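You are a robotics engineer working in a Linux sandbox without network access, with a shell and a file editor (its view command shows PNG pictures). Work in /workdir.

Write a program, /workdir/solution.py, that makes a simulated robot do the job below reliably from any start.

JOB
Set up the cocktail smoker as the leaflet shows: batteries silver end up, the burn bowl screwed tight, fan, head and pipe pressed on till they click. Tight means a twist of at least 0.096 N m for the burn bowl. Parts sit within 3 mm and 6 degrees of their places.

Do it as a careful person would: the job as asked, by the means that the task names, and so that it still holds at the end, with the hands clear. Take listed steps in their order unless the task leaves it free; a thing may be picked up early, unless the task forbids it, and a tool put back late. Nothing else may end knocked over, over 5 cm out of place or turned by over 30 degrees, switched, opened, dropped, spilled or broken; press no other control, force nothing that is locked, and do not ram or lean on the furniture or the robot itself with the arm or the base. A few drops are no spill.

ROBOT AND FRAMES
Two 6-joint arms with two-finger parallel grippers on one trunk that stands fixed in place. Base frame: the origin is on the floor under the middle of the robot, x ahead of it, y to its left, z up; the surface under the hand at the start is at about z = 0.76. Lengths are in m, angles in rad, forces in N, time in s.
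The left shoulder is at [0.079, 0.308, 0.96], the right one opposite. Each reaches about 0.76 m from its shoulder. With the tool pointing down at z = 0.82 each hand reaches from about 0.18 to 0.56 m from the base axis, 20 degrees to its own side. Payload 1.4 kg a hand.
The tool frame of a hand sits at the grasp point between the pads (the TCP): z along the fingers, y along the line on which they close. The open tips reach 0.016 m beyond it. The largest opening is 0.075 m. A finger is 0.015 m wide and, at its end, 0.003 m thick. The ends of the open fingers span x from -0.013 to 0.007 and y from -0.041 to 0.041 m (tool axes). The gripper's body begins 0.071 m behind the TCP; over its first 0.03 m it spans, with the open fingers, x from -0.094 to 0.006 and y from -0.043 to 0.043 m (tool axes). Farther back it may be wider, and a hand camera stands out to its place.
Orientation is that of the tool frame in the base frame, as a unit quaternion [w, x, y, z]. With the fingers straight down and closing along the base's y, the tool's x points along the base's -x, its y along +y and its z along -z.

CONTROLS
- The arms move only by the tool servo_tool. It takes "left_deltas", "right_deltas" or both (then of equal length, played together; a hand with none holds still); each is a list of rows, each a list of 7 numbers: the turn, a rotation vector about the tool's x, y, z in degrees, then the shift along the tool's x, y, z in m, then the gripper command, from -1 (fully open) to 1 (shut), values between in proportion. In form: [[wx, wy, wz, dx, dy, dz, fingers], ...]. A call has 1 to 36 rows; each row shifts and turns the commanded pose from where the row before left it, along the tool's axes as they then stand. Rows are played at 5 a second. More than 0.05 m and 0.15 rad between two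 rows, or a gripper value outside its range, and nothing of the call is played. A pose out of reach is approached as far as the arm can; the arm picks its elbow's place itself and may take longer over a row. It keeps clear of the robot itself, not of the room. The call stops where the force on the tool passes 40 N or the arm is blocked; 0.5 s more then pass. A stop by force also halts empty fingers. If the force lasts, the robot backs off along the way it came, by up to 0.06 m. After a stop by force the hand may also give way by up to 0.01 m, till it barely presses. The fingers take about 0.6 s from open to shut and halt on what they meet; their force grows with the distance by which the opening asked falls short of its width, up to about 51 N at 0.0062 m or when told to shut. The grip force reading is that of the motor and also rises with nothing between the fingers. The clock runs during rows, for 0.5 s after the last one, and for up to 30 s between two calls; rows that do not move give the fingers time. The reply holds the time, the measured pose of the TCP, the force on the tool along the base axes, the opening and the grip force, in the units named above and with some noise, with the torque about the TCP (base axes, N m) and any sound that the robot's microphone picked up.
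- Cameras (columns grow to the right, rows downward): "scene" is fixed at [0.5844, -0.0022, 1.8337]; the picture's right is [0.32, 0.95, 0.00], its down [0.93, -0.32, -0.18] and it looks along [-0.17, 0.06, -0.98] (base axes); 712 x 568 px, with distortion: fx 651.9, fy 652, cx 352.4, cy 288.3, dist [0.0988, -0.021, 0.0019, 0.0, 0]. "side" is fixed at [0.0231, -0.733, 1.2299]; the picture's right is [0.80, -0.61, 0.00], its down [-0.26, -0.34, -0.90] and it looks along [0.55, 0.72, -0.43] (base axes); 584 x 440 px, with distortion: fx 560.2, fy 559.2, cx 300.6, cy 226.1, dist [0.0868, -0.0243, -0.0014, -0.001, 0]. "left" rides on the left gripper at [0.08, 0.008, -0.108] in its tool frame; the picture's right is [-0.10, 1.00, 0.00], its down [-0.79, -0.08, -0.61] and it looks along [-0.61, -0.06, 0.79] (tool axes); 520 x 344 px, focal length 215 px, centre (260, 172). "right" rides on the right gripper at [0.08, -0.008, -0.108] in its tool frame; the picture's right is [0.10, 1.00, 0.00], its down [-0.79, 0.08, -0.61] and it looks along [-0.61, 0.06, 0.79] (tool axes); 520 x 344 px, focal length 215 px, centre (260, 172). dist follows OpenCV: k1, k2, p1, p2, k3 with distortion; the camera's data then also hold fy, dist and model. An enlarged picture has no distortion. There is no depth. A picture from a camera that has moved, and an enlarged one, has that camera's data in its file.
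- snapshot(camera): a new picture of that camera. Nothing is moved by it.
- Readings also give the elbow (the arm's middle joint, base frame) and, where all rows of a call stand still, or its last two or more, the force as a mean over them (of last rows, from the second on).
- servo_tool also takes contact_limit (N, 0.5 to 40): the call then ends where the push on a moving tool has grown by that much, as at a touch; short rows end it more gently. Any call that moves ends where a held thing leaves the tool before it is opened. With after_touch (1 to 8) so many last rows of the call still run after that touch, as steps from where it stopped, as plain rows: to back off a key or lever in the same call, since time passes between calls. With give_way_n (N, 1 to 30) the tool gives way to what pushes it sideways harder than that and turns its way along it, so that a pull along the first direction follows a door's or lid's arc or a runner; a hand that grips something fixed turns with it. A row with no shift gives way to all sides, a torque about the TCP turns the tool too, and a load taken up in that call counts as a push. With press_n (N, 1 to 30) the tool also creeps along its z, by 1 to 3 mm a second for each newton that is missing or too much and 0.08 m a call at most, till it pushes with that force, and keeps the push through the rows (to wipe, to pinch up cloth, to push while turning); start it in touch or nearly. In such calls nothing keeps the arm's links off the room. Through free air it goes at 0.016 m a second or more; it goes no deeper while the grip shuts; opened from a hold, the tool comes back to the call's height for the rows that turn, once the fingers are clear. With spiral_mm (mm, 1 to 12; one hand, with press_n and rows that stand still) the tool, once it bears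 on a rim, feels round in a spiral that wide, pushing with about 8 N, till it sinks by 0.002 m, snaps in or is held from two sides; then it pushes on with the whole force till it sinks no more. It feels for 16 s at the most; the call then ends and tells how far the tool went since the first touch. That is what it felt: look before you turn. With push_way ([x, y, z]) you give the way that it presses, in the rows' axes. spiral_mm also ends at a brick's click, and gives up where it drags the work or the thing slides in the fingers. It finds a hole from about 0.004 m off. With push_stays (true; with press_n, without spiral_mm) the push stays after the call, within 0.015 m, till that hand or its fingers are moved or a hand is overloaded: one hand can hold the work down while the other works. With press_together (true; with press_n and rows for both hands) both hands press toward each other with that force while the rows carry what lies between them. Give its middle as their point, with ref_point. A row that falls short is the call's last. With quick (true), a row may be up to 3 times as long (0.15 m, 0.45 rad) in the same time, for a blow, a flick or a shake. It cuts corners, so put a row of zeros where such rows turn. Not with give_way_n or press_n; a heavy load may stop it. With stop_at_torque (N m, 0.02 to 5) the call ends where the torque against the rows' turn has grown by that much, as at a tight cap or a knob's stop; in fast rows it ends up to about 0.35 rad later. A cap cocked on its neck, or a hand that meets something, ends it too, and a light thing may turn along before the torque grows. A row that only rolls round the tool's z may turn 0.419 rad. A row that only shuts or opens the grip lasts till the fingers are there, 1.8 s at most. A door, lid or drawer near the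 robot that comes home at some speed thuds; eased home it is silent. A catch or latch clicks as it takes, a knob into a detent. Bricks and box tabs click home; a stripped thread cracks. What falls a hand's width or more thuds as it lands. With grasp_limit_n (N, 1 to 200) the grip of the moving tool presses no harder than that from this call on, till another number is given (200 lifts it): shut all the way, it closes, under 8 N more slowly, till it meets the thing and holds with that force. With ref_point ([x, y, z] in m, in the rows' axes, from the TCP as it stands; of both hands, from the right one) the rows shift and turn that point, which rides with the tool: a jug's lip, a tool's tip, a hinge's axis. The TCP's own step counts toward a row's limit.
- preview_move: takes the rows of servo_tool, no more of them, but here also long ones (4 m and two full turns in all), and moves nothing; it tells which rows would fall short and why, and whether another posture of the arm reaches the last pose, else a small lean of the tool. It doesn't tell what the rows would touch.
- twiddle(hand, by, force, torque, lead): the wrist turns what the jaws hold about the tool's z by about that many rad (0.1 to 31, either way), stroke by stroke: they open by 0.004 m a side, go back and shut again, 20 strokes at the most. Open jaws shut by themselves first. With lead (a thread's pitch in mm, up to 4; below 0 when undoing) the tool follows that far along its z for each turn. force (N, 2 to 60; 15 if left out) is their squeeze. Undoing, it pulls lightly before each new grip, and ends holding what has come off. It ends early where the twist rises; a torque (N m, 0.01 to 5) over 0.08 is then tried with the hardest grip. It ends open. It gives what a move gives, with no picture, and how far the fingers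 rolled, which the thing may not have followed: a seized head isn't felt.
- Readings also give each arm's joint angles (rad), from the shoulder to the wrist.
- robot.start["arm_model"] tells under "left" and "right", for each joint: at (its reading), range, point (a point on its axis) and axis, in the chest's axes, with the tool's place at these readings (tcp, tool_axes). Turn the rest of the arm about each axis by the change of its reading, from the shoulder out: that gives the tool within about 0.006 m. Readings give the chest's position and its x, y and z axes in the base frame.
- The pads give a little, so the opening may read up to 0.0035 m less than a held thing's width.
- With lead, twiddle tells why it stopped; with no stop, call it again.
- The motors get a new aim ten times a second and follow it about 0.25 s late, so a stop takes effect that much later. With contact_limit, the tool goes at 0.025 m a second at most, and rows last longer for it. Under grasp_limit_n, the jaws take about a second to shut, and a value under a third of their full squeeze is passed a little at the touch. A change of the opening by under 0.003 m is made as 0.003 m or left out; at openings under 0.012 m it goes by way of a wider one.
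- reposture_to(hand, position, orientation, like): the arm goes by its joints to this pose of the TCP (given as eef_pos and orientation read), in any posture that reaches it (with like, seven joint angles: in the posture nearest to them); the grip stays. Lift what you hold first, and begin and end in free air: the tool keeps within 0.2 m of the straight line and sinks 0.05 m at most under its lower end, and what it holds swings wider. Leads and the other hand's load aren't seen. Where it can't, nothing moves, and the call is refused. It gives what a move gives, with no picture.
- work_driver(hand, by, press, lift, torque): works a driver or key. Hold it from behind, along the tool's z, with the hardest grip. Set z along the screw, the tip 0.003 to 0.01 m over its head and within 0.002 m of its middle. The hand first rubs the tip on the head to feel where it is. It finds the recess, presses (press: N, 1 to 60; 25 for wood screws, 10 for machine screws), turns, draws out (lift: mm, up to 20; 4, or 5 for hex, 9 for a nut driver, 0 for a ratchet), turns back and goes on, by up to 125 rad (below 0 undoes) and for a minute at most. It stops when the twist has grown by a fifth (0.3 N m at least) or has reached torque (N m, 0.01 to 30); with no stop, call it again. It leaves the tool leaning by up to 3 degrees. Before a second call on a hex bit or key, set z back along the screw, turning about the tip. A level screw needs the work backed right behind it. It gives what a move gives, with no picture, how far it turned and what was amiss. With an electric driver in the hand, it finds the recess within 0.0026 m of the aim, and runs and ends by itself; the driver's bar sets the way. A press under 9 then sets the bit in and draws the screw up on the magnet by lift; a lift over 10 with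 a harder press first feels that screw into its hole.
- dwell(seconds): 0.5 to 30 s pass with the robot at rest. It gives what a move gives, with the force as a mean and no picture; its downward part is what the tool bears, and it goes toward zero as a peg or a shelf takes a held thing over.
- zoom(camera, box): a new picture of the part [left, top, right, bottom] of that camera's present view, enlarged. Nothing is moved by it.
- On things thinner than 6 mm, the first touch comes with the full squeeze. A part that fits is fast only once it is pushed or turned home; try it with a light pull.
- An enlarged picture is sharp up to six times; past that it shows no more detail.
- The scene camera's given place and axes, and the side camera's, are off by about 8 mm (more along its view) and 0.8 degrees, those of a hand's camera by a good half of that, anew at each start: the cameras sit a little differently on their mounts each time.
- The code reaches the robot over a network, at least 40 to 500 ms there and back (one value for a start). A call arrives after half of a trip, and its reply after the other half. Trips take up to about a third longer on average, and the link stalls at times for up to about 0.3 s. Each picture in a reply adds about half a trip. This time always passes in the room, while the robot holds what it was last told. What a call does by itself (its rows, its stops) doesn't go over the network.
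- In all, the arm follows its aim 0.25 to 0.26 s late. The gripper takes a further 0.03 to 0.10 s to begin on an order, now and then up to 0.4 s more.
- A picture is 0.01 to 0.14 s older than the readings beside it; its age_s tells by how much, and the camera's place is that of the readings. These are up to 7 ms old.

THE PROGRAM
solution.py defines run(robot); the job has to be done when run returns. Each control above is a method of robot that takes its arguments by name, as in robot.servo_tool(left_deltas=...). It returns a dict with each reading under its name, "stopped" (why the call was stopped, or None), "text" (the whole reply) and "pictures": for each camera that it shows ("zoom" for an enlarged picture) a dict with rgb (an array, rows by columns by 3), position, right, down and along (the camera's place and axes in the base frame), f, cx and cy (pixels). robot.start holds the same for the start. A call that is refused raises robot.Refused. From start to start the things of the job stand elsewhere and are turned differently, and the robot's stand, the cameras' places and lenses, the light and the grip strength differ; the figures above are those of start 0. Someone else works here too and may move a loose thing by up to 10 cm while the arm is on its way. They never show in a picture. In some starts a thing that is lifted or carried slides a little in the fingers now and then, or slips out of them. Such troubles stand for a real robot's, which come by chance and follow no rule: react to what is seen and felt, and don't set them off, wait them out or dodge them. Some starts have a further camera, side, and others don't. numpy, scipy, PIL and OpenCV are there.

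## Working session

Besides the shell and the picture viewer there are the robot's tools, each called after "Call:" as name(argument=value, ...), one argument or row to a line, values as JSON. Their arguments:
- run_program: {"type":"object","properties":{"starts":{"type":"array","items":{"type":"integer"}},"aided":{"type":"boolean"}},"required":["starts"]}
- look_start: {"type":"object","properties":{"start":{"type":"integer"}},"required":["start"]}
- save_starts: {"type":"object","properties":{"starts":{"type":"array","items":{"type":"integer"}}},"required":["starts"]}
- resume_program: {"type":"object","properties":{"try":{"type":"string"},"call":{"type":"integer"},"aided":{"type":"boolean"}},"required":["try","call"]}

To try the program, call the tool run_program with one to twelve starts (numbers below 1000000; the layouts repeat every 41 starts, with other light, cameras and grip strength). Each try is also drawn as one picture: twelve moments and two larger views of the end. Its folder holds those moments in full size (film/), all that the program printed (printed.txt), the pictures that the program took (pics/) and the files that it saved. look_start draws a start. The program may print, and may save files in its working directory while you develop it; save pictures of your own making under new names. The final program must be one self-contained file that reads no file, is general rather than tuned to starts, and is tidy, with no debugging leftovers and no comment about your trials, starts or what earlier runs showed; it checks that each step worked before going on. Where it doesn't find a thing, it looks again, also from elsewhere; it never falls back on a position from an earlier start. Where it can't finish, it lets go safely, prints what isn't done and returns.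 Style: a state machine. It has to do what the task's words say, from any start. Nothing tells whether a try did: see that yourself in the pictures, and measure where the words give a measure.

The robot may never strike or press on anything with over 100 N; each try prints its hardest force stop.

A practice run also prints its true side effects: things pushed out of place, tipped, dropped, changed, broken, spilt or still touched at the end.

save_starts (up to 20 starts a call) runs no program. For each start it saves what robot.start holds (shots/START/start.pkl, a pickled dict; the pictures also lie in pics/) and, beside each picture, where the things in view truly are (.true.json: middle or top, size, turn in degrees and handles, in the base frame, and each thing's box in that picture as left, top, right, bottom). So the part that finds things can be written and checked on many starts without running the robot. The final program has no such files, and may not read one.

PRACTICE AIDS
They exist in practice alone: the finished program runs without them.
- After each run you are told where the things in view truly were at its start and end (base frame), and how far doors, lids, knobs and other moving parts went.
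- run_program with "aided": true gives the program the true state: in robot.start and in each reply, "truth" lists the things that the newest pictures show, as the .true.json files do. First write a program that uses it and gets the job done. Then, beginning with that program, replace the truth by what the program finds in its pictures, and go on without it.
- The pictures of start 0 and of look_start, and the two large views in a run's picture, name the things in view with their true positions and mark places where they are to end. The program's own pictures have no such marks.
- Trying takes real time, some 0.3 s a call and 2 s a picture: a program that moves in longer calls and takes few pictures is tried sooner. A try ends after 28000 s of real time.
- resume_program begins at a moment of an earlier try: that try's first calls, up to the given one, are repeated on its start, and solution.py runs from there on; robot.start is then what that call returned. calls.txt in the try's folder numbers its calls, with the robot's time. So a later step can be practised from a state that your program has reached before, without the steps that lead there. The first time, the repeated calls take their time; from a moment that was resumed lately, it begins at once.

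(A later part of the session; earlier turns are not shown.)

Call:
run_program(
  starts=[13,16,17,18,19],
)

```text
start 13: the program ran to its end; ended at 2808 s after 1515 calls; force stops 0; side effects: none; picture: runs/034_start13/film.png
truly, at the start (base frame, m): battery middle [0.506, -0.144, 0.799], turned -81.0 degrees; battery middle [0.515, -0.195, 0.799], turned -81.0 degrees; oak pellet middle [0.523, -0.246, 0.789], turned -81.0 degrees; rocks glass middle [0.384, 0.263, 0.792], turned -126.0 degrees; ice ball middle [0.424, 0.427, 0.783], turned -93.0 degrees; smoke dome middle [0.597, 0.393, 0.825], turned -63.0 degrees; fan wheel middle [0.4, -0.117, 0.767], turned -56.0 degrees; smoker head middle [0.428, -0.226, 0.782], turned -97.0 degrees; burn bowl middle [0.412, -0.31, 0.773], turned -98.0 degrees; smoke pipe middle [0.646, -0.247, 0.815], turned 88.0 degrees; parts holder middle [0.515, -0.195, 0.774], turned -81.0 degrees; smoker board middle [0.524, 0.068, 0.806], turned -89.0 degrees; parts holder middle [0.646, -0.247, 0.791], turned -92.0 degrees; leaflet middle [0.7, 0.069, 0.905], turned -89.0 degrees
truly, at the end (base frame, m): battery middle [0.536, 0.005, 0.829], turned -54.0 degrees; battery middle [0.515, 0.004, 0.829], turned -68.0 degrees; oak pellet middle [0.526, -0.033, 0.89], turned -62.0 degrees; rocks glass middle [0.524, 0.129, 0.812], turned -148.0 degrees; ice ball middle [0.522, 0.128, 0.81], turned -123.0 degrees; smoke dome middle [0.523, 0.128, 0.845], turned -67.0 degrees; fan wheel middle [0.526, -0.027, 0.849], turned -71.0 degrees; smoker head middle [0.525, -0.015, 0.856], turned -90.0 degrees; burn bowl middle [0.525, -0.033, 0.876], turned 120.0 degrees; smoke pipe middle [0.558,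 0.08, 0.891], turned 127.0 degrees; saucer middle [0.217, -0.785, 0.93], turned -179.0 degrees; ice mould middle [0.424, 0.427, 0.765], turned -93.0 degrees
Not done: pipe

start 16: the program ran to its end; ended at 993 s after 668 calls; force stops 0; side effects: none; picture: runs/034_start16/film.png
truly, at the start (base frame, m): battery middle [0.499, -0.269, 0.799], turned -89.0 degrees; battery middle [0.5, -0.321, 0.799], turned -89.0 degrees; oak pellet middle [0.501, -0.373, 0.789], turned -89.0 degrees; rocks glass middle [0.529, 0.187, 0.792], turned -112.0 degrees; ice ball middle [0.434, 0.317, 0.783], turned -114.0 degrees; smoke dome middle [0.592, 0.323, 0.825], turned -77.0 degrees; fan wheel middle [0.536, -0.188, 0.767], turned -71.0 degrees; smoker head middle [0.395, -0.277, 0.782], turned -82.0 degrees; burn bowl middle [0.329, -0.349, 0.773], turned -122.0 degrees; smoke pipe middle [0.669, -0.359, 0.815], turned 82.0 degrees; smoker board middle [0.539, -0.008, 0.806], turned -96.0 degrees; hibiscus bottle middle [0.458, -0.731, 0.793], turned -3.0 degrees; ice mould middle [0.434, 0.317, 0.765], turned -114.0 degrees; parts holder middle [0.5, -0.321, 0.774], turned -89.0 degrees; top left island unit drawer middle [-0.096, -0.721, 0.783], slid to 0.0 (shut 0.0, open 0.475)
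truly, at the end (base frame, m): battery middle [0.54, -0.072, 0.829], turned -57.0 degrees; battery middle [0.52, -0.07, 0.829], turned -76.0 degrees; oak pellet middle [0.526, -0.108, 0.89], turned -66.0 degrees; rocks glass middle [0.544, 0.053, 0.812], turned -138.0 degrees; ice ball middle [0.545, 0.052, 0.81], turned -141.0 degrees; smoke dome middle [0.544, 0.053, 0.845], turned -104.0 degrees; fan wheel middle [0.527, -0.102, 0.849], turned -39.0 degrees; smoker head middle [0.528, -0.09, 0.857], turned -97.0 degrees; burn bowl middle [0.526, -0.108, 0.876], turned 133.0 degrees; smoke pipe middle [0.538, -0.007, 0.905], turned -96.0 degrees; saucer middle [0.135, -0.819, 0.93], turned 174.0 degrees; ice mould middle [0.434, 0.317, 0.765], turned -114.0 degrees; parts holder middle [0.499, -0.321, 0.774], turned -88.0 degrees
truly, parts that move: top left island unit drawer slides from 0 (shut) to 475 (open) mm: 0 at the start, 0 to 0 on the way, 0 at the end
The smoker is set up.

start 17: the program ran to its end; ended at 2431 s after 1231 calls; force stops 0; side effects: none; picture: runs/034_start17/film.png
truly, at the start (base frame, m): battery middle [0.53, -0.182, 0.799], turned -68.0 degrees; battery middle [0.549, -0.231, 0.799], turned -68.0 degrees; oak pellet middle [0.569, -0.279, 0.789], turned -68.0 degrees; rocks glass middle [0.474, 0.214, 0.792], turned -92.0 degrees; ice ball middle [0.423, 0.319, 0.783], turned -89.0 degrees; smoke dome middle [0.608, 0.31, 0.825], turned -86.0 degrees; fan wheel middle [0.374, -0.101, 0.767], turned -122.0 degrees; smoker head middle [0.423, -0.252, 0.782], turned -89.0 degrees; burn bowl middle [0.389, -0.378, 0.773], turned -82.0 degrees; smoke pipe middle [0.655, -0.318, 0.815], turned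 90.0 degrees; parts holder middle [0.549, -0.231, 0.774], turned -68.0 degrees; smoker board middle [0.548, 0.024, 0.806], turned -91.0 degrees; ice mould middle [0.423, 0.319, 0.765], turned -89.0 degrees; parts holder middle [0.655, -0.319, 0.791], turned -90.0 degrees
truly, at the end (base frame, m): battery middle [0.557, -0.039, 0.829], turned -55.0 degrees; battery middle [0.537, -0.039, 0.829], turned -73.0 degrees; oak pellet middle [0.546, -0.077, 0.89], turned -45.0 degrees; rocks glass middle [0.55, 0.086, 0.812], turned -114.0 degrees; ice ball middle [0.55, 0.086, 0.81], turned -120.0 degrees; smoke dome middle [0.55, 0.085, 0.845], turned -101.0 degrees; fan wheel middle [0.546, -0.07, 0.849], turned -145.0 degrees; smoker head middle [0.546, -0.058, 0.856], turned -91.0 degrees; burn bowl middle [0.546, -0.076, 0.876], turned 136.0 degrees; smoke pipe middle [0.549, 0.026, 0.889], turned 89.0 degrees; ice mould middle [0.423, 0.32, 0.765], turned -89.0 degrees; saucer middle [0.212, -0.818, 0.93], turned 179.0 degrees
Not done: pipe

start 18: the program ran to its end; ended at 1224 s after 1150 calls; force stops 0; side effects: none; picture: runs/034_start18/film.png
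truly, at the start (base frame, m): battery middle [0.528, -0.202, 0.799], turned -91.0 degrees; battery middle [0.527, -0.254, 0.799], turned -91.0 degrees; oak pellet middle [0.526, -0.306, 0.789], turned -91.0 degrees; rocks glass middle [0.425, 0.272, 0.792], turned -69.0 degrees; ice ball middle [0.538, 0.237, 0.783], turned -54.0 degrees; smoke dome middle [0.584, 0.362, 0.825], turned -83.0 degrees; fan wheel middle [0.451, -0.134, 0.767], turned -103.0 degrees; smoker head middle [0.438, -0.286, 0.782], turned -120.0 degrees; burn bowl middle [0.352, -0.275, 0.773], turned -99.0 degrees; smoke pipe middle [0.627, -0.298, 0.815], turned 80.0 degrees; parts holder middle [0.527, -0.254, 0.774], turned -91.0 degrees; smoker board middle [0.521, 0.042, 0.806], turned -89.0 degrees; parts holder middle [0.627, -0.298, 0.791], turned -100.0 degrees; ice mould middle [0.538, 0.237, 0.765], turned -54.0 degrees; leaflet middle [0.699, 0.048, 0.905], turned -88.0 degrees
truly, at the end (base frame, m): battery middle [0.533, -0.02, 0.829], turned -70.0 degrees; battery middle [0.512, -0.021, 0.829], turned -72.0 degrees; oak pellet middle [0.524, -0.058, 0.891], turned -59.0 degrees; rocks glass middle [0.52, 0.104, 0.812], turned -91.0 degrees; ice ball middle [0.521, 0.104, 0.81], turned -86.0 degrees; smoke dome middle [0.584, 0.362, 0.825], turned -83.0 degrees; fan wheel middle [0.523, -0.052, 0.849], turned -109.0 degrees; smoker head middle [0.523, -0.04, 0.857], turned -88.0 degrees; burn bowl middle [0.524, -0.058, 0.877], turned 119.0 degrees; smoke pipe middle [0.627, -0.298, 0.815], turned 80.0 degrees; saucer middle [0.225, -0.814, 0.93], turned -179.0 degrees; shot glass middle [0.04, -0.828, 0.95], turned -179.0 degrees
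Not done: dome, pipe

start 19: the program crashed; ended at 1622 s after 793 calls; force stops 0; side effects: sm pipe is still touched; picture: runs/034_start19/film.png
truly, at the start (base frame, m): battery middle [0.489, -0.209, 0.799], turned -73.0 degrees; battery middle [0.504, -0.259, 0.799], turned -73.0 degrees; oak pellet middle [0.519, -0.309, 0.789], turned -73.0 degrees; rocks glass middle [0.451, 0.246, 0.792], turned -103.0 degrees; ice ball middle [0.518, 0.334, 0.783], turned -118.0 degrees; smoke dome middle [0.673, 0.28, 0.825], turned -91.0 degrees; fan wheel middle [0.359, -0.171, 0.767], turned -83.0 degrees; smoker head middle [0.379, -0.321, 0.782], turned -101.0 degrees; burn bowl middle [0.325, -0.262, 0.773], turned -92.0 degrees; smoke pipe middle [0.63, -0.367, 0.815], turned 73.0 degrees; parts holder middle [0.504, -0.259, 0.774], turned -73.0 degrees; smoker board middle [0.52, -0.014, 0.806], turned -97.0 degrees; parts holder middle [0.63, -0.368, 0.791], turned -107.0 degrees; leaflet middle [0.68, -0.047, 0.905], turned -98.0 degrees; ice mould middle [0.518, 0.334, 0.765], turned -118.0 degrees
truly, at the end (base frame, m): battery middle [0.523, -0.078, 0.829], turned -53.0 degrees; battery middle [0.504, -0.076, 0.829], turned -75.0 degrees; oak pellet middle [0.51, -0.115, 0.891], turned -46.0 degrees; rocks glass middle [0.527, 0.048, 0.812], turned -131.0 degrees; ice ball middle [0.527, 0.048, 0.81], turned -155.0 degrees; smoke dome middle [0.527, 0.048, 0.845], turned -117.0 degrees; fan wheel middle [0.51, -0.107, 0.849], turned -39.0 degrees; smoker head middle [0.512, -0.096, 0.857], turned -97.0 degrees; burn bowl middle [0.51, -0.114, 0.877], turned 83.0 degrees; smoke pipe middle [0.323, 0.001, 0.967], turned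 -132.0 degrees; smoker board middle [0.521, -0.014, 0.806], turned -96.0 degrees; leaflet middle [0.68, -0.047, 0.905], turned -98.0 degrees; parts holder middle [0.504, -0.258, 0.774], turned -73.0 degrees
Traceback (most recent call last):
  File "solution.py", line 2271, in run
    try: main(Proxy(robot))
         ~~~~^^^^^^^^^^^^^^
  File "solution.py", line 2269, in main
    j.run()
    ~~~~~^^
  File "solution.py", line 1617, in run
    state = getattr(self, state.name.lower())()
  File "solution.py", line 2216, in g
    return f(j)
  File "solution.py", line 2130, in give_up
    self.put_down()
    ~~~~~~~~~~~~~^^
  File "solution.py", line 2216, in g
    return f(j)
  File "solution.py", line 2113, in put_down
    spots = spots[np.argsort(rooms)[::-self.visits[State.PUT_DOWN]][:8]]
                  ~~~~~~~~~~~~~~~~~^^^^^^^^^^^^^^^^^^^^^^^^^^^^^^^^
ValueError: slice step cannot be zero
```

```bash
cd /workdir && cp -r src old/src_034 && python tools/sum.py 034_start13 034_start16 034_start17 | cut -c1-6000
```

```text
# 034_start13
  'first battery' t0 FIND@0 calibrate FIND@63 a@92 (right 4.7 (7 30) (38 30))  0.83 0.89 g c align x3 0.82/2(-0.2 0.7 40.5) i 0.84/2(-1.6 2.1 33.7) align x3 0.84/2(-0.2 0.2 39.6) i p r check 0.77/2(0.1 -0.3 -0.4)
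  'second battery' t222 a@178 (right 5.2 (7 30) (18 30))  0.88 0.88 g c align x3 0.81/2(0.2 0.1 38.5) i p r check 0.76/2(0.9 -0.3 -0.5)
  'fan' t295 a@240 (right 3.9 (34 25) (18 25))  0.91 0.86 g c align x3 0.73/2(0.4 0.2 16.8) i p !['heard: snap'] r check 0.80/2(-0.2 -0.1 -1.2)
  'head' t368 a@296 (right 4.5 (21 30) (28 30))  0.87 0.80 g c align x2 0.67/2(-0.1 0.6 12.1) i p !['heard: snap'] r check 0.77/2(0.2 0.1 -0.5)
  'bowl' t421 a@339 (right 2.9 (-10 25) (28 25))  0.91 0.83 g c align x3 0.68/2(-0.2 0.1 14.8) i thread 0.78/2(0.1 0.1 3.0) sssssssss T T T r check 0.79/2(0.1 -0.6 -0.4)
  'pellet' t638 a@443 (right 4.2 (7 30) (28 30))  0.91 0.89 g c align x3 0.84/2(-0.7 -0.3 21.3) i p r check 0.88/2(-0.2 0.1 -0.1)
  'glass' t702 a@494 (left 2.2 (-3 20) (-22 20))  0.87 0.87 g c align x3 0.67/2(-0.6 -0.2 12.7) i r check 0.66/2(0.1 -0.9 -0.4)
  'ice' t764 a@546 (left 2.6 (7 20) (-22 20))  0.89 0.91 g c align x2 0.83/2(-0.2 -0.2 6.7) i r check 0.79/2(0.7 -1.5 -39.1)
  'dome' t817 a@587 (left 3.3 (-3 35) (-22 35))  0.82 0.81 g c align x3 0.71/2(-0.5 0.1 13.1) i r check 0.70/2(-0.5 -1.2 -0.7)
  'pipe' t885 a@638 (right 6.0 (18 42) (21 42))  0.72 0.68 g c align MOVED[-1.7 -1.1 -0.7|4.5 -3.5 2.3] MOVED[-2.2 -1.0 -0.6|4.6 -3.7 2.2] MOVED[-1.9 0.3 1.1|-1.5 -4.3 1.2] unsettled x10 0.57/2(-0.0 -2.2 21.6) i p align x7 0.55/2(-0.7 -2.1 24.1) i p !stopped in row 6 (right hand): the arm was blocked; the comm align unsettled unsettled unsettled unsettled unsettled x13 0.52/2(18.8 -7.9 19.2) i 0.47/2(5.8 -4.1 18.6) align unsettled unsettled unsettled unsettled unsettled x14 0.58/2(10.0 -6.7 16.1) i 0.56/2(11.8 -6.8 13.2) align unsettled unsettled unsettled MOVED[2.3 1.3 2.9|-4.4 2.4 0.1] MOVED[2.7 1.3 2.8|-4.3 2.9 0.1] unsettled unsettled x14 0.58/2(5.0 -8.4 25.6) i 0.53/2(6.0 -8.9 11.7)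 p !stopped in row 6 (right hand): the arm was blocked; the comm r check 0.24/2(4.6 -4.5 -5.6) 0.30/2(5.0 -17.0 -5.4) LOST@1026 FIND@1026 a@1077 (right 30.0 (34 41) (47 41))  0.35 LOST@1079 FIND@1079 a@1130 (right 30.0 (33 41) (47 41))  0.41 LOST@1132 FIND@1132 a@1183 (left 15.0 (19 48) (40 48)) (relay ([36.43 -0.21 78.25]) (57 48)) 0.37 LOST@1185 FIND@1185 a@1256 (right 67.6 (-4 50) -)  0.41 LOST@1258 FIND@1258 a@1329 (right 73.4 (-4 50) -)  0.43 LOST@1331 FIND@1331 a@1402 (left 7.9 (-69 48) (-73 48))  0.67 0.68 g a@1414 (right 9.0 (-174 10) (-2 50)) (relay ([19.   -3.83 81.21]) (-16 42)) 0.22 LOST@1417 FIND@1417 a@1487 (left 10.2 (-87 45) (69 48)) (relay ([36.19  0.73 76.01]) (53 63)) 0.68 0.78 g a@1497 (left 9.5 (-55 57) (-59 57))  0.54 0.52 g a@1509 (left 10.6 (-71 48) (69 48)) (relay ([36.19  0.73 76.01]) (71 48)) 0.51 a@1511 (right 9.7 (0 0) (-2 50)) (relay ([19.   -3.83 81.21]) (-16 42)) 0.55 GIVE_UP@1514 FINISH@1514 B:
# 034_start16
  'first battery' t0 FIND@0 calibrate FIND@63 a@92 (right 4.3 (0 25) (33 25))  0.76 0.77 g c align x3 0.80/2(0.2 -0.5 40.2) i p r check 0.78/2(0.5 0.0 -0.4)
  'second battery' t205 a@145 (right 4.8 (0 25) (13 25))  0.84 0.78 g c align x3 0.85/2(-0.4 -0.5 41.0) i p r check 0.76/2(0.2 -0.2 -0.5)
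  'fan' t272 a@197 (right 3.3 (20 20) (53 20))  0.86 0.82 g c align x2 0.68/2(0.0 -0.5 16.1) i p !['heard: snap'] r check 0.67/2(-0.6 0.3 -1.1)
  'head' t329 a@242 (right 4.2 (17 25) (3 25))  0.83 0.86 g c align x3 0.67/2(0.5 -0.7 13.3) i 0.60/2(0.0 -0.0 4.2) p !['heard: snap'] r check 0.76/2(0.1 -0.2 -0.9)
  'bowl' t410 a@307 (right 2.2 (-51 20) (22 20))  0.86 0.79 g c align x3 0.69/2(0.1 -0.4 15.3) i thread 0.77/2(0.1 -0.1 2.9) sssssssss T T T r check 0.76/2(-0.3 -0.4 -0.7)
  'pellet' t625 a@410 (right 3.3 (0 20) (22 20))  0.86 0.90 g c align x3 0.87/2(-0.3 0.1 21.0) i p r check 0.93/2(0.1 -0.4 -0.4)
  'glass' t687 a@462 (left 3.0 (-1 25) (-28 25))  0.88 0.88 g c align x3 0.66/2(-0.4 -0.7 12.4) i r check 0.66/2(0.4 -0.9 -0.4)
  'ice' t751 a@511 (left 3.5 (-1 30) (-28 30))  0.92 0.91 g c align x3 0.75/2(-0.2 0.5 7.1) i r check 0.70/2(0.2 0.9 -39.3)
  'dome' t813 a@559 (left 3.5 (-1 35) (-28 35))  0.87 0.81 g c align x2 0.70/2(-0.4 0.6 15.5) i r check 0.67/2(-0.0 -1.2 -0.5)
  'pipe' t859 a@597 (right 13.7 (-26 61) (-7 50)) (relay ([19.   -3.83 81.21]) (-82 77)) 0.79 0.78 g hand_over 0.74 0.74 c align MOVED[-2.0 2.2 3.3|-1.9 -6.3 -4.4] x3 0.69/2(-1.0 -0.0 21.0) i p !['heard: snap'] r check 0.80/2(-1.0 -0.6 -1.9)
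   t980 FINISH@666 B:
# 034_start17
  'first battery' t0 FIND@0 calibrate FIND@63 a@82 (right 4.7 (22 30) (39 30))  0.89 0.85 g c align x2 0.83/2(0.2 -0.3 38.3) i p r check 0.76/2(-0.0 -0.3 -0.4)
  'second battery' t169 a@129 (right 5.2 (22 30) (18 30))  0.83 0.86 g c align x3 0.81/2(-0.6 -0.2 40.7) i p r check 0.74/2(0.4 0.1 -0.4)
  'fan' t247 a@184 (right 3.8 (42 25) (19 25))  0.89 0.79 g c align x2 0.67/2(-0.6 -0.4 16.5) i p !['heard: snap'] r check 0.76/2(-0.2 -0.1 -1.2)
  'head' t318 a@231 (right 4.5 (22 30) (18 30))  0.90 0.90 g c align x2 0.65/2(-0.1 -0.5 11.5) i 0.61/2(-0.1 0.3 4.5) p !['heard: snap'] r check 0.72/2(0.4 -0.2 -0.4)
  'bowl' t391 a@286 (right 2.9 (-10 30) (28 30))  0.92 0.85 g c align x3 0.73/2(0.6 -0.3 14.8) i thread 0.77/2(-0.1 0.5 3.3) s RECENTRE@332 sssssssss T T T r check 0.83/2(-0.5 0.2 -0.3)
  'pellet' t634 a@398 (right 4.2 (2 30) (28 30))  0.92 0.92 g c align x3 0.82/2(0.3 -0.0 19.5) i 0.80/2(0.8 -0.2 5.1) p r check 0.91/2(-0.1 0.3 -0.1)
  'glass' t714 a@459 (left 2.7 (0 25) (-21 25))  0.89 0.90 g c align x4 0.68/2(0.6 -0.7 13.8) i r check 0.73/2(-0.0 -0.6 -0.3)
  'ice' t800 a@518 (left 3.1 (10 25) (-21 25))  0.92 0.96 g c align x3 0.85/2(-0.4 -0.6 7.2) i r check 0.73/2(-0.3 -0.0 -38.8)
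  'dome' t859 a@563 (left 3.3 (0 35) (-21 35))  0.83 0.81 g c align x3 0.74/2(-0.3 0.6 12.2) i r check 0.74/2(-1.2 -0.5 -0.2)
  'pipe' t929 a@612 (right 5.9 (0 50) (-1 50))  0.71 0.65 g c align MOVED[-2.8 -1.0 0.9|-4.3 -4.7 -2.6] MOVED[-3.0 -1.0 0.9|-4.1 -4.8 -2.6] x14 0.51/2(-1.0 -3.0 23.0) i p align MOVED[-1.4 1.4 8.4|-5.6 2.2 0.4] MOVED[-3.6 1.6 0.2|-1.5 -3.3 -1.3] x14 0.50/2(-0.0 -0.1 22.5) i p align MOVED[-3.4 -1.0 4.4|0.3 -2.5 0.5] x14 0.52/2(-2.1 -1.8 23.3) i p r check 0.35/2(4.5 -11.5 -5.5) 0.33/2(-2.7 -12.7 2.1) LOST@870 FIND@870 a@901 (right 14.5 (-1 45) (-2 50)) (relay ([19.   -3.83 81.21]) (-60 50)) 0.05 LOST@903 FIND@903 a@934 (left 13.8 (13 52) (47 41)) (relay ([36.43 -0.17 78.29]) (53 54)) 0.66 a@936 (right 25.2 (-1 41) (47 41))  0.28 LOST@939 FIND@939 a@979 (right 17.4 (-1 45) (-2 50)) (relay ([19.   -3.83 81.21]) (-60 50)) 0.30 LOST@981 FIND@981 a@1032 (right 8.8 (3 10) (-2 50)) (relay ([19.   -3.83 81.21]) (-16 42)) 0.31 LOST@1034 FIND@1034 a@1085 (right 9.1 (-177 10) (-2 50)) (relay ([19.   -3.83 81.21]) (-16 42)) 0.14 LOST@1087 FIND@1087 a@1138 (left 7.9 (-68 48) (-73 48))  !['left hand out of reach, approached as far as the arm can:  BACK_OFF@1139 FIND@1141 a@1152 (right 8.9 (-177 10) (-2 50)) (relay ([19.   -3.83 81.21]) (-16 42)) 0.16 LOST@1154 FIND@1154 a@1205 (left 9.9 (-55 57) (-59 57))  0.53 0.53 g a@1218 (left 10.3 (-89 45) (69 48)) (relay ([36.19  0.73 76.01]) (53 63)) 0.68 0.72 g a@1228 (left 10.6 (-108 48) (17 52)) (relay ([36.02 -2.11 79.77]) (49 52)) 0.32 LOST@1230 GIVE_UP@1230 FINISH@1230 B:
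```

```bash
cd /workdir && python tools/sum.py 034_start18 034_start19 | cut -c1-6000
```

```text
# 034_start18
  'first battery' t0 FIND@0 calibrate FIND@83 a@102 (right 4.7 (20 30) (42 30))  0.79 0.82 g c align x3 0.82/2(-0.6 -0.7 38.4) i p r check 0.78/2(0.2 -0.1 -0.3)
  'second battery' t215 a@153 (right 5.2 (-0 30) (22 30))  0.78 0.86 g c align x3 0.80/2(-0.2 -0.3 39.4) i p r check 0.73/2(0.3 -0.4 -0.3)
  'fan' t289 a@208 (right 3.8 (28 25) (22 25))  0.84 0.80 g c align x3 0.71/2(-0.0 -0.4 16.4) i p !['heard: snap'] r check 0.76/2(-0.1 0.0 -1.1)
  'head' t354 a@260 (right 4.5 (1 30) (32 30))  0.78 0.79 g c align x2 0.66/2(0.1 -0.3 13.7) i 0.64/2(0.2 0.3 3.9) p !['heard: snap'] r check 0.61/2(-0.2 0.5 0.5)
  'bowl' t421 a@315 (right 3.0 (-7 30) (32 30))  0.87 0.83 g c align x2 0.79/2(-0.1 0.3 17.7) i thread 0.76/2(-0.1 0.9 3.4) sssssssss T T T r check 0.70/2(0.2 0.1 0.0)
  'pellet' t628 a@413 (right 4.2 (-0 30) (32 30))  0.93 0.95 g c align x3 0.84/2(-0.4 -0.3 21.1) i p r check 0.82/2(0.3 0.4 0.3)
  'glass' t696 a@465 (left 2.2 (3 20) (-18 20))  0.90 0.88 g c align x3 0.69/2(0.1 0.4 13.5) i r check 0.71/2(-0.2 -0.5 -0.4)
  'ice' t754 a@512 (left 2.6 (-7 20) (-18 20))  0.60 0.45 g a@523 (left 2.7 (-26 20) (-18 20))  0.56 0.49 g a@533 (left 2.1 (16 20) (-18 20))  0.66 0.51 g a@543 (left 2.9 (-56 20) (-18 20))  0.35 LOST@545 FIND@545 a@566 (left 2.1 (-10 20) (-18 20))  0.98 0.98 g c align x2 0.82/2(-0.7 -0.1 6.3) i r check 0.71/2(-0.2 0.8 -39.3)
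  'dome' t892 a@605 (left 2.9 (3 30) (-18 30))  0.35 LOST@607 FIND@607 a@618 (left 3.1 (30 30) (-18 30))  0.41 LOST@620 FIND@620 a@690 (left 3.4 (-40 35) (-18 35))  0.37 LOST@692 FIND@692 a@763 (left 2.9 (-20 30) (-18 30))  0.34 LOST@765 FIND@765 a@846 (left 3.0 (-20 30) (-18 30))  0.38 LOST@848 FIND@848 a@919 (left 2.9 (-20 30) (-18 30))  0.39 LOST@921 FIND@921 a@992 (left 3.0 (-40 30) (-18 30))  0.40 LOST@994 FIND@994 a@1055 (left 3.0 (-40 30) (-18 30))  0.40 LOST@1057 FIND@1057 GIVE_UP@1148 FINISH@1148 B:
# 034_start19
  'first battery' t0 FIND@0 calibrate FIND@63 a@92 (right 3.8 (16 20) (33 20))  0.87 0.84 g c align x3 0.76/2(-0.4 0.5 40.7) i p r check 0.82/2(0.4 -0.4 -0.3)
  'second battery' t256 a@150 (right 4.8 (16 25) (13 25))  0.82 0.76 g c align x3 0.81/2(0.2 0.0 40.4) i p r check 0.77/2(0.6 0.2 -0.3)
  'fan' t355 a@209 (right 2.8 (9 15) (53 15))  0.88 0.86 g c align x2 0.75/2(0.5 -0.5 15.2) i p !['heard: snap'] r check 0.73/2(-0.1 0.1 -1.0)
  'head' t423 a@254 (right 3.6 (9 20) (13 20))  0.87 0.92 g c align x2 0.69/2(0.0 -0.5 12.5) i 0.68/2(0.2 -0.2 4.0) p !['heard: snap'] r check 0.76/2(0.2 -0.1 -0.4)
  'bowl' t495 a@306 (right 1.7 (30 15) (23 15))  0.90 0.82 g c align x3 0.70/2(0.4 -0.1 15.5) i thread 0.80/2(0.0 -0.2 3.2) sssssssss T T T r check 0.79/2(-0.4 -0.4 -0.6)
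  'pellet' t723 a@407 (right 3.3 (-4 20) (23 20))  0.86 0.88 g c align x3 0.80/2(0.2 0.9 21.9) i p r check 0.92/2(0.4 -0.1 -0.4)
  'glass' t797 a@456 (left 2.7 (0 25) (-27 25))  0.89 0.90 g c align unsettled unsettled x5 0.67/2(-0.4 -0.4 13.2) i r check 0.67/2(-0.3 -0.6 -0.4)
  'ice' t916 a@527 (left 3.1 (10 25) (-27 25))  0.91 0.91 g c align x3 0.83/2(0.1 -0.1 7.7) i r check 0.67/2(-0.2 -0.2 -39.1)
  'dome' t997 a@577 (left 4.2 (-0 45) (-27 45))  0.85 0.79 g c align MOVED[-0.1 -0.1 0.4|-1.7 4.3 -3.4] x3 0.71/2(-0.5 -0.4 13.1) i r check 0.71/2(-0.3 -0.7 -0.6)
  'pipe' t1071 a@625 (right 13.4 (-17 50) (-6 50)) (relay ([19.   -3.83 81.21]) (-22 56)) 0.74 a@627 (right 4.7 (-17 40) (-6 40))  0.73 a@629 (right 13.4 (-17 50) (-6 50)) (relay ([19.   -3.83 81.21]) (-22 56)) 0.75 0.82 g hand_over 0.69 0.68 unsettled hand_over 0.63 0.70 unsettled hand_over 0.68 0.69 unsettled hand_over 0.68 0.66 unsettled hand_over 0.69 0.69 unsettled hand_over 0.67 0.68 unsettled hand_over 0.68 0.67 unsettled hand_over 0.70 0.66 unsettled hand_over 0.71 0.68 unsettled hand_over 0.71 0.67 unsettled hand_over 0.70 0.67 unsettled hand_over 0.65 0.69 unsettled GIVE_UP@791 PUT_DOWN@791 CRASH B:
```

```bash
cd /workdir && cat src/things.py
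```

```text
# ---------------------------------------------------------------- the things; origins lie in the middle of the foot

UNIT_X, UNIT_TOP, RING_X, DECK, MOTOR_X, MOTOR_TOP = 82, 73.7, -62, 18.6, 94, 80.5
CELL_X, CELL_Y, SOCKET_X, STUD_X, LID = 62.6, 10.2, -24.5, 18, 29.3
RACK_TOP, LEG_X, BAR_Z, SHORT_LEG = 14, 61, 78, 34


def board_shape():
    s = Shape()
    s.plate(135, 72, 18, DECK, 3, (30, 16, 4))
    s.rim(oblong(38.1, 27.2, 2.5, (18, 13, 0)), (UNIT_X, 0, DECK), (0, 90), "both", GREY)
    s.uprights(UNIT_X, 38.1, 27.2, np.linspace(DECK + 3, UNIT_TOP - 3, 16), GREY, 2)
    s.prism(corners((-37.6, 37.6), (-26.8, 26.8), [0]), (UNIT_X, 0), 0, UNIT_TOP - 0.4)
    for r, out, count in ((51.1, 0, 60), (25.5, 180, 40)):
        s.rim(circle(r, count), (RING_X, 0, DECK), (out, 90), "both", GREY)
        s.rim(circle(r, count), (RING_X, 0, 25.1), (out, 90), "outline", GREY, 3.5)
    return s


def works_shape():
    """What shows of the motor unit's top until the head is on."""
    s = Shape()
    s.rim(oblong(38.1, 27.2, 2.5, (18, 13, 0)), (UNIT_X, 0, UNIT_TOP), (0, 90), "outline", GREY, 2)
    s.rim(oblong(31.8, 20.2, 1, (18, 13, 0)), (UNIT_X, 0, 79.5), (20, 90), "outline", GREY)
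    for xs, ys in (((-33, 33), (19.5, 22)), ((-33, 33), (-22, -19.5)), ((30.5, 33), (-22, 22)), ((-33, -30.5), (-22, 22))):
        s.prism(corners(xs, ys, [0]), (UNIT_X, 0), 70, 78.8)
    s.rim(circle(9.1, 28), (MOTOR_X, 0, MOTOR_TOP), (0, 90), "any")
    s.lathe(MOTOR_X, 2.47, np.linspace(82, 89, 5))
    s.prism(circle(2.5, 8)[0], (MOTOR_X, 0), 70, 90.5)
    for y in (CELL_Y, -CELL_Y):
        s.rim(circle(9.6, 20), (CELL_X, y, 76.4), (0, 90), "any", (1, 1, 1))
    return s


def rack_shape():
    s = Shape()
    s.plate(80, 26, 8, RACK_TOP, 2.5, (24, 8, 2))
    for x in (-52, 0):
        s.rim(circle(10.5, 16), (x, 0, 28), (0, 90), "any")
        s.prism(circle(10, 12)[0], (x, 0), RACK_TOP, 28)
    return s


def stand_shape():
    """The pipe's holder, in the pipe's axes."""
    s = Shape()
    s.plate(86, 28, 8, RACK_TOP, 2.5, (24, 8, 2))
    for x, top in ((LEG_X, 28), (-LEG_X, 28 + SHORT_LEG)):
        s.lathe(x, 8.6, np.arange(RACK_TOP + 2, top, 4))
        s.prism(circle(8.6, 12)[0], (x, 0), RACK_TOP, top)
    return s


def battery_shape():
    s = Shape()
    s.lathe(0, 7.1, np.linspace(2, 32, 18), BLUE)
    s.lathe(0, 7.1, np.linspace(34.5, 47, 8))
    s.rim(circle(7.1, 24), (0, 0, 33.4), (-5, 5), "both", WARM)
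    s.rim(circle(7.1, 24), (0, 0, 48.2), (0, 90), "any", fillet=0.1)
    s.rim(circle(7.1, 24), (0, 0, 0), (0, -90), "outline", BLUE, 0.3)
    s.rim(circle(2.4, 10), (0, 0, 50.1), (0, 90), "outline", fillet=0.3)
    s.prism(circle(7.1, 16)[0], (0, 0), 0, 48.2)
    return s


def pellet_shape():
    s = Shape()
    s.lathe(0, 7.55, np.linspace(2, 28, 16))
    s.rim(circle(7.55, 28), (0, 0, 29.7), (0, 90), "outline", fillet=1.3)
    s.rim(circle(7.55, 28), (0, 0, 0), (0, -90), "outline", fillet=1.3)
    s.prism(circle(7.2, 16)[0], (0, 0), 0.5, 29.5)
    return s


def fan_shape():
    s = Shape()
    s.rim(circle(16, 44), (0, 0, 0), (0, -90), "outline", WARM, 0.3)
    s.rim(circle(16, 44), (0, 0, 2), (0, 90), "outline", WARM, 0.3)
    s.rim(circle(5, 22), (0, 0, 13.8), (0, 90), "outline", LIGHT, 0.5)
    s.prism(circle(16, 20)[0], (0, 0), 0, 2)
    s.prism(circle(4.7, 10)[0], (0, 0), 0, 13.5)
    turns = np.array([rz(k * np.pi / 5) for k in range(10)])

    def all_round(points):
        return np.vstack([np.broadcast_to(points, (4, 3)) @ R.T for R in turns])

    for side in (1, -1):
        top, end = corners(np.linspace(7.5, 15, 4), [0.69 * side], [12.8]), corners([16.1], [0.69 * side], (3.5, 6, 9, 11.5))
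        s.crease(all_round(top), all_round([0, side, 0]), UP, "any", LIGHT)
        s.crease(all_round(end), all_round([1, 0, 0]), all_round([0, side, 0]), "outline")
    for R in turns:
        s.prism(corners((0, 16.1), (-0.69, 0.69), [0]) @ R.T, (0, 0), 0, 12.8)
    return s


def head_shape():
    s = Shape()
    s.rim(oblong(38, 27, 1, (20, 14, 0)), (0, 0, 0), (0, -90), "outline", GREY)
    s.uprights(0, 38, 27, np.linspace(2, 23, 8), GREY)
    s.rim(oblong(36.9, 26.1, 3, (20, 14, 0)), (0, 0, LID), (0, 90), "outline", GREY, 3.3)
    s.solid(np.vstack([corners((-38, 38), (-27, 27), (0, 24)), corners((-34, 34), (-23, 23), [LID - 0.3])]))
    s.boss(SOCKET_X, 9, LID, 44.8, WARM)
    s.lathe(STUD_X, 4.8, np.linspace(LID + 1, 35.5, 4), GOLD)
    s.rim(circle(4.05, 16), (STUD_X, 0, 38.1), (30, 90), "outline", GOLD)
    s.rim(circle(4.8, 16), (STUD_X, 0, LID), (0, 90), "both", GOLD)
    s.prism(circle(4.2, 12)[0], (STUD_X, 0), LID, 38.1)
    return s


def bowl_shape():
    s = Shape()
    s.lathe(0, 13.45, np.linspace(13, 25, 12), GOLD)
    s.lathe(0, np.linspace(10.1, 11.2, 6), np.linspace(1, 10.5, 6), GOLD)
    s.rim(circle(13.45, 36), (0, 0, 26.1), (0, 90), "outline", GOLD)
    s.rim(circle(13.45, 18), (0, 0, 26.1), (0, 90), "both")
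    s.rim(circle(13.45, 36), (0, 0, 11.8), (0, -90), "outline")
    s.rim(circle(10.05, 28), (0, 0, 0), (0, -90), "outline", GOLD)
    s.rim(circle(11.1, 32), (0, 0, 26.1), (135, 90), "any")
    s.prism(circle(13.45, 18)[0], (0, 0), 11.8, 26.1)
    s.prism(circle(10, 14)[0], (0, 0), 0, 11.8)
    return s


def pipe_shape():
    s = Shape()
    a = np.linspace(0, np.pi / 2, 7)
    bend = np.c_[LEG_X - 20 + 20 * np.cos(a), 0 * a, BAR_Z - 20 + 20 * np.sin(a)]
    s.tube(np.vstack([[LEG_X, 0, 0], bend, bend[::-1] * [-1, 1, 1], [-LEG_X, 0, SHORT_LEG]]), 4.95, 80, WARM)
    for x, z in ((LEG_X, 0), (-LEG_X, SHORT_LEG)):
        s.rim(circle(4.95, 12), (x, 0, z), (0, -90), "outline", WARM, 0.5)
    return s


def glass_shape():
    s = Shape()
    s.rim(circle(29.1, 48), (0, 0, 64), (0, 90), "any", SHADE)
    s.rim(circle(27, 48), (0, 0, 64), (180, 90), "any", SHADE)
    s.lathe(0, np.linspace(25.6, 28.9, 16), np.linspace(3, 61, 16), slope=-0.058)
    s.rim(circle(25.4, 30), (0, 0, 0), (-4, -90), "outline")
    s.solid(np.vstack([circle(25.4, 16)[0], circle(29.1, 16)[0] + 64 * UP]), clear=True)
    return s


def ice_shape():
    s = Shape()
    s.ball(20 * UP, 20, 48)
    return s


def mould_shape():
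    s = Shape()
    s.rim(circle(22, 40), (0, 0, 9.8), (0, 90), "outline", BLUE)
    s.rim(circle(22, 40), (0, 0, 9.8), (0, 90), "both")
    s.rim(circle(22, 40), (0, 0, 0), (0, -90), "outline", BLUE)
    s.lathe(0, 22, np.linspace(1, 9, 4), BLUE)
    s.prism(circle(22, 20)[0], (0, 0), 0, 9.8)
    return s


def dome_shape():
    s = Shape()
    a = np.linspace(0.08, 1.25, 12)
    r, z = 54.8 * np.cos(a), 65.5 + 47 * np.sin(a)
    s.lathe(0, 54.8, np.linspace(3, 65, 14))
    s.lathe(0, r, z, slope=np.arctan2(54.8 * np.sin(a), 47 * np.cos(a)))
    s.rim(circle(54.8, 40), (0, 0, 0), (0, -90), "outline")
    s.boss(0, 12, 110, 130, WARM)
    s.rim(circle(7.2, 20), (0, 0, 130), (135, 90), "any")
    s.solid(np.vstack([circle(55, 16)[0]] + [circle(u, 16)[0] + v * UP for u, v in zip(r[::3], z[::3])]), clear=True)
    return s


def leaflet_shape():
    """Only its bulk, in the board's axes: it stands behind the board like a tent."""
    s = Shape()
    s.solid(np.vstack([corners((-222, 224), (92, 250), [0]), corners((-222, 224), (155, 190), [295])]))
    return s


def fixtures_shape():
    """Bulk of the robot's base plate and of what stands to the right of the table, in the base frame."""
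    s = Shape()
    for block in (((-200, 190), (-480, 480), (0, 855)), ((-500, 350), (-900, -470), (0, 930)),
                  ((350, 1200), (-900, -540), (0, 930)), ((580, 1200), (-900, -480), (0, 1060))):
        s.solid(corners(*block), clear=True)
    return s


def finger_shape(width):
    """The outlines of both fingers as the hand's own camera sees them, in tool axes."""
    s = Shape()
    outer = np.array([[6, 1.61, 14.8], [6.45, 6.22, -12.75], [6.9, 8.6, -19.6], [7.45, 17.9, -42.6]])
    inner = np.array([[-8.1, 0, 14.8], [-17.5, 0, 4.7], [-29, 0, -12.6], [-59.2, 2.8, -42.6]])
    for side in (1, -1):
        for line, out in ((outer, side), (inner, -side)):
            line = (line + [0, width / 2, 0]) * [1, side, 1]
            for a, b in zip(line, line[1:]):
                s.wire(np.linspace(a, b, 10)[1:-1], b - a, [0, out, 0])
        s.wire(corners([4.5], side * (width / 2 + np.array([0.4, 0.8, 1.2])), [15.8]), [0, 1, 0], [0.5, 0, 1])
    return s


def hand_blocks(width):
    """Corners of the blocks that make up a gripper opened to width: fingers, body, motor, camera and its stalk."""
    sections = [corners((back, 6.5), (0, thick), [z]) for z, back, thick in
                ((16, -6, 2), (5, -17, 3.5), (-13, -29, 6.3), (-43, -59, 18), (-66, -90, 30))]
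    blocks = [(np.stack([a, b], 1).reshape(8, 3) + [0, width / 2, 0]) * [1, side, 1]
              for side in (1, -1) for a, b in zip(sections, sections[1:])]
    return blocks + [corners((-94, 8), (-48, 48), (-66, -104)), corners((-90, -8), (-38, 38), (-104, -205)),
                     corners((76, 106), (-24, 24), (-102, -136)), corners((-10, 80), (-12, 12), (-112, -132))]


@lru_cache(None)
def hand_shape(width):
    s = Shape()
    for block in hand_blocks(width):
        s.solid(block)
    return s


def lying(radius, length, taper=0.0):
    return shift(0, 0, radius) @ pose(ry(np.pi / 2 - taper)) @ shift(0, 0, -length / 2)


def capsized(height):
    return shift(0, 0, height) @ pose(ry(np.pi))


UPRIGHT = np.eye(4)
SHAPES = {"board": Shape.joined([(board_shape(), UPRIGHT), (works_shape(), UPRIGHT)]), "rack": rack_shape(),
          "stand": stand_shape(), "first battery": battery_shape(), "second battery": battery_shape(),
          "pellet": pellet_shape(), "fan": fan_shape(), "head": head_shape(), "bowl": bowl_shape(), "pipe": pipe_shape(),
          "glass": glass_shape(), "ice": ice_shape(), "mould": mould_shape(), "dome": dome_shape(),
          "leaflet": leaflet_shape(), "fixtures": fixtures_shape()}
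HEADED_BOARD = Shape.joined([(SHAPES["board"], UPRIGHT), (SHAPES["head"], shift(UNIT_X, 0, UNIT_TOP))])
HOLDERS = {"rack": {"first battery": shift(-52, 0, RACK_TOP), "second battery": shift(0, 0, RACK_TOP),
                    "pellet": shift(52, 0, RACK_TOP)},
           "stand": {"pipe": shift(0, 0, RACK_TOP)}, "mould": {"ice": shift(0, 0, 3)}}
TUMBLED = {"first battery": [lying(7.1, 50)], "second battery": [lying(7.1, 50)], "pellet": [lying(7.55, 30)],
           "fan": [capsized(13.8), lying(16, 13)], "bowl": [capsized(26.1), lying(13.45, 26)],
           "glass": [lying(27.2, 64, 0.058)],
           "pipe": [shift(0, 40 * way, 4.95) @ pose(rx(way * np.pi / 2)) for way in (1, -1)]}
```

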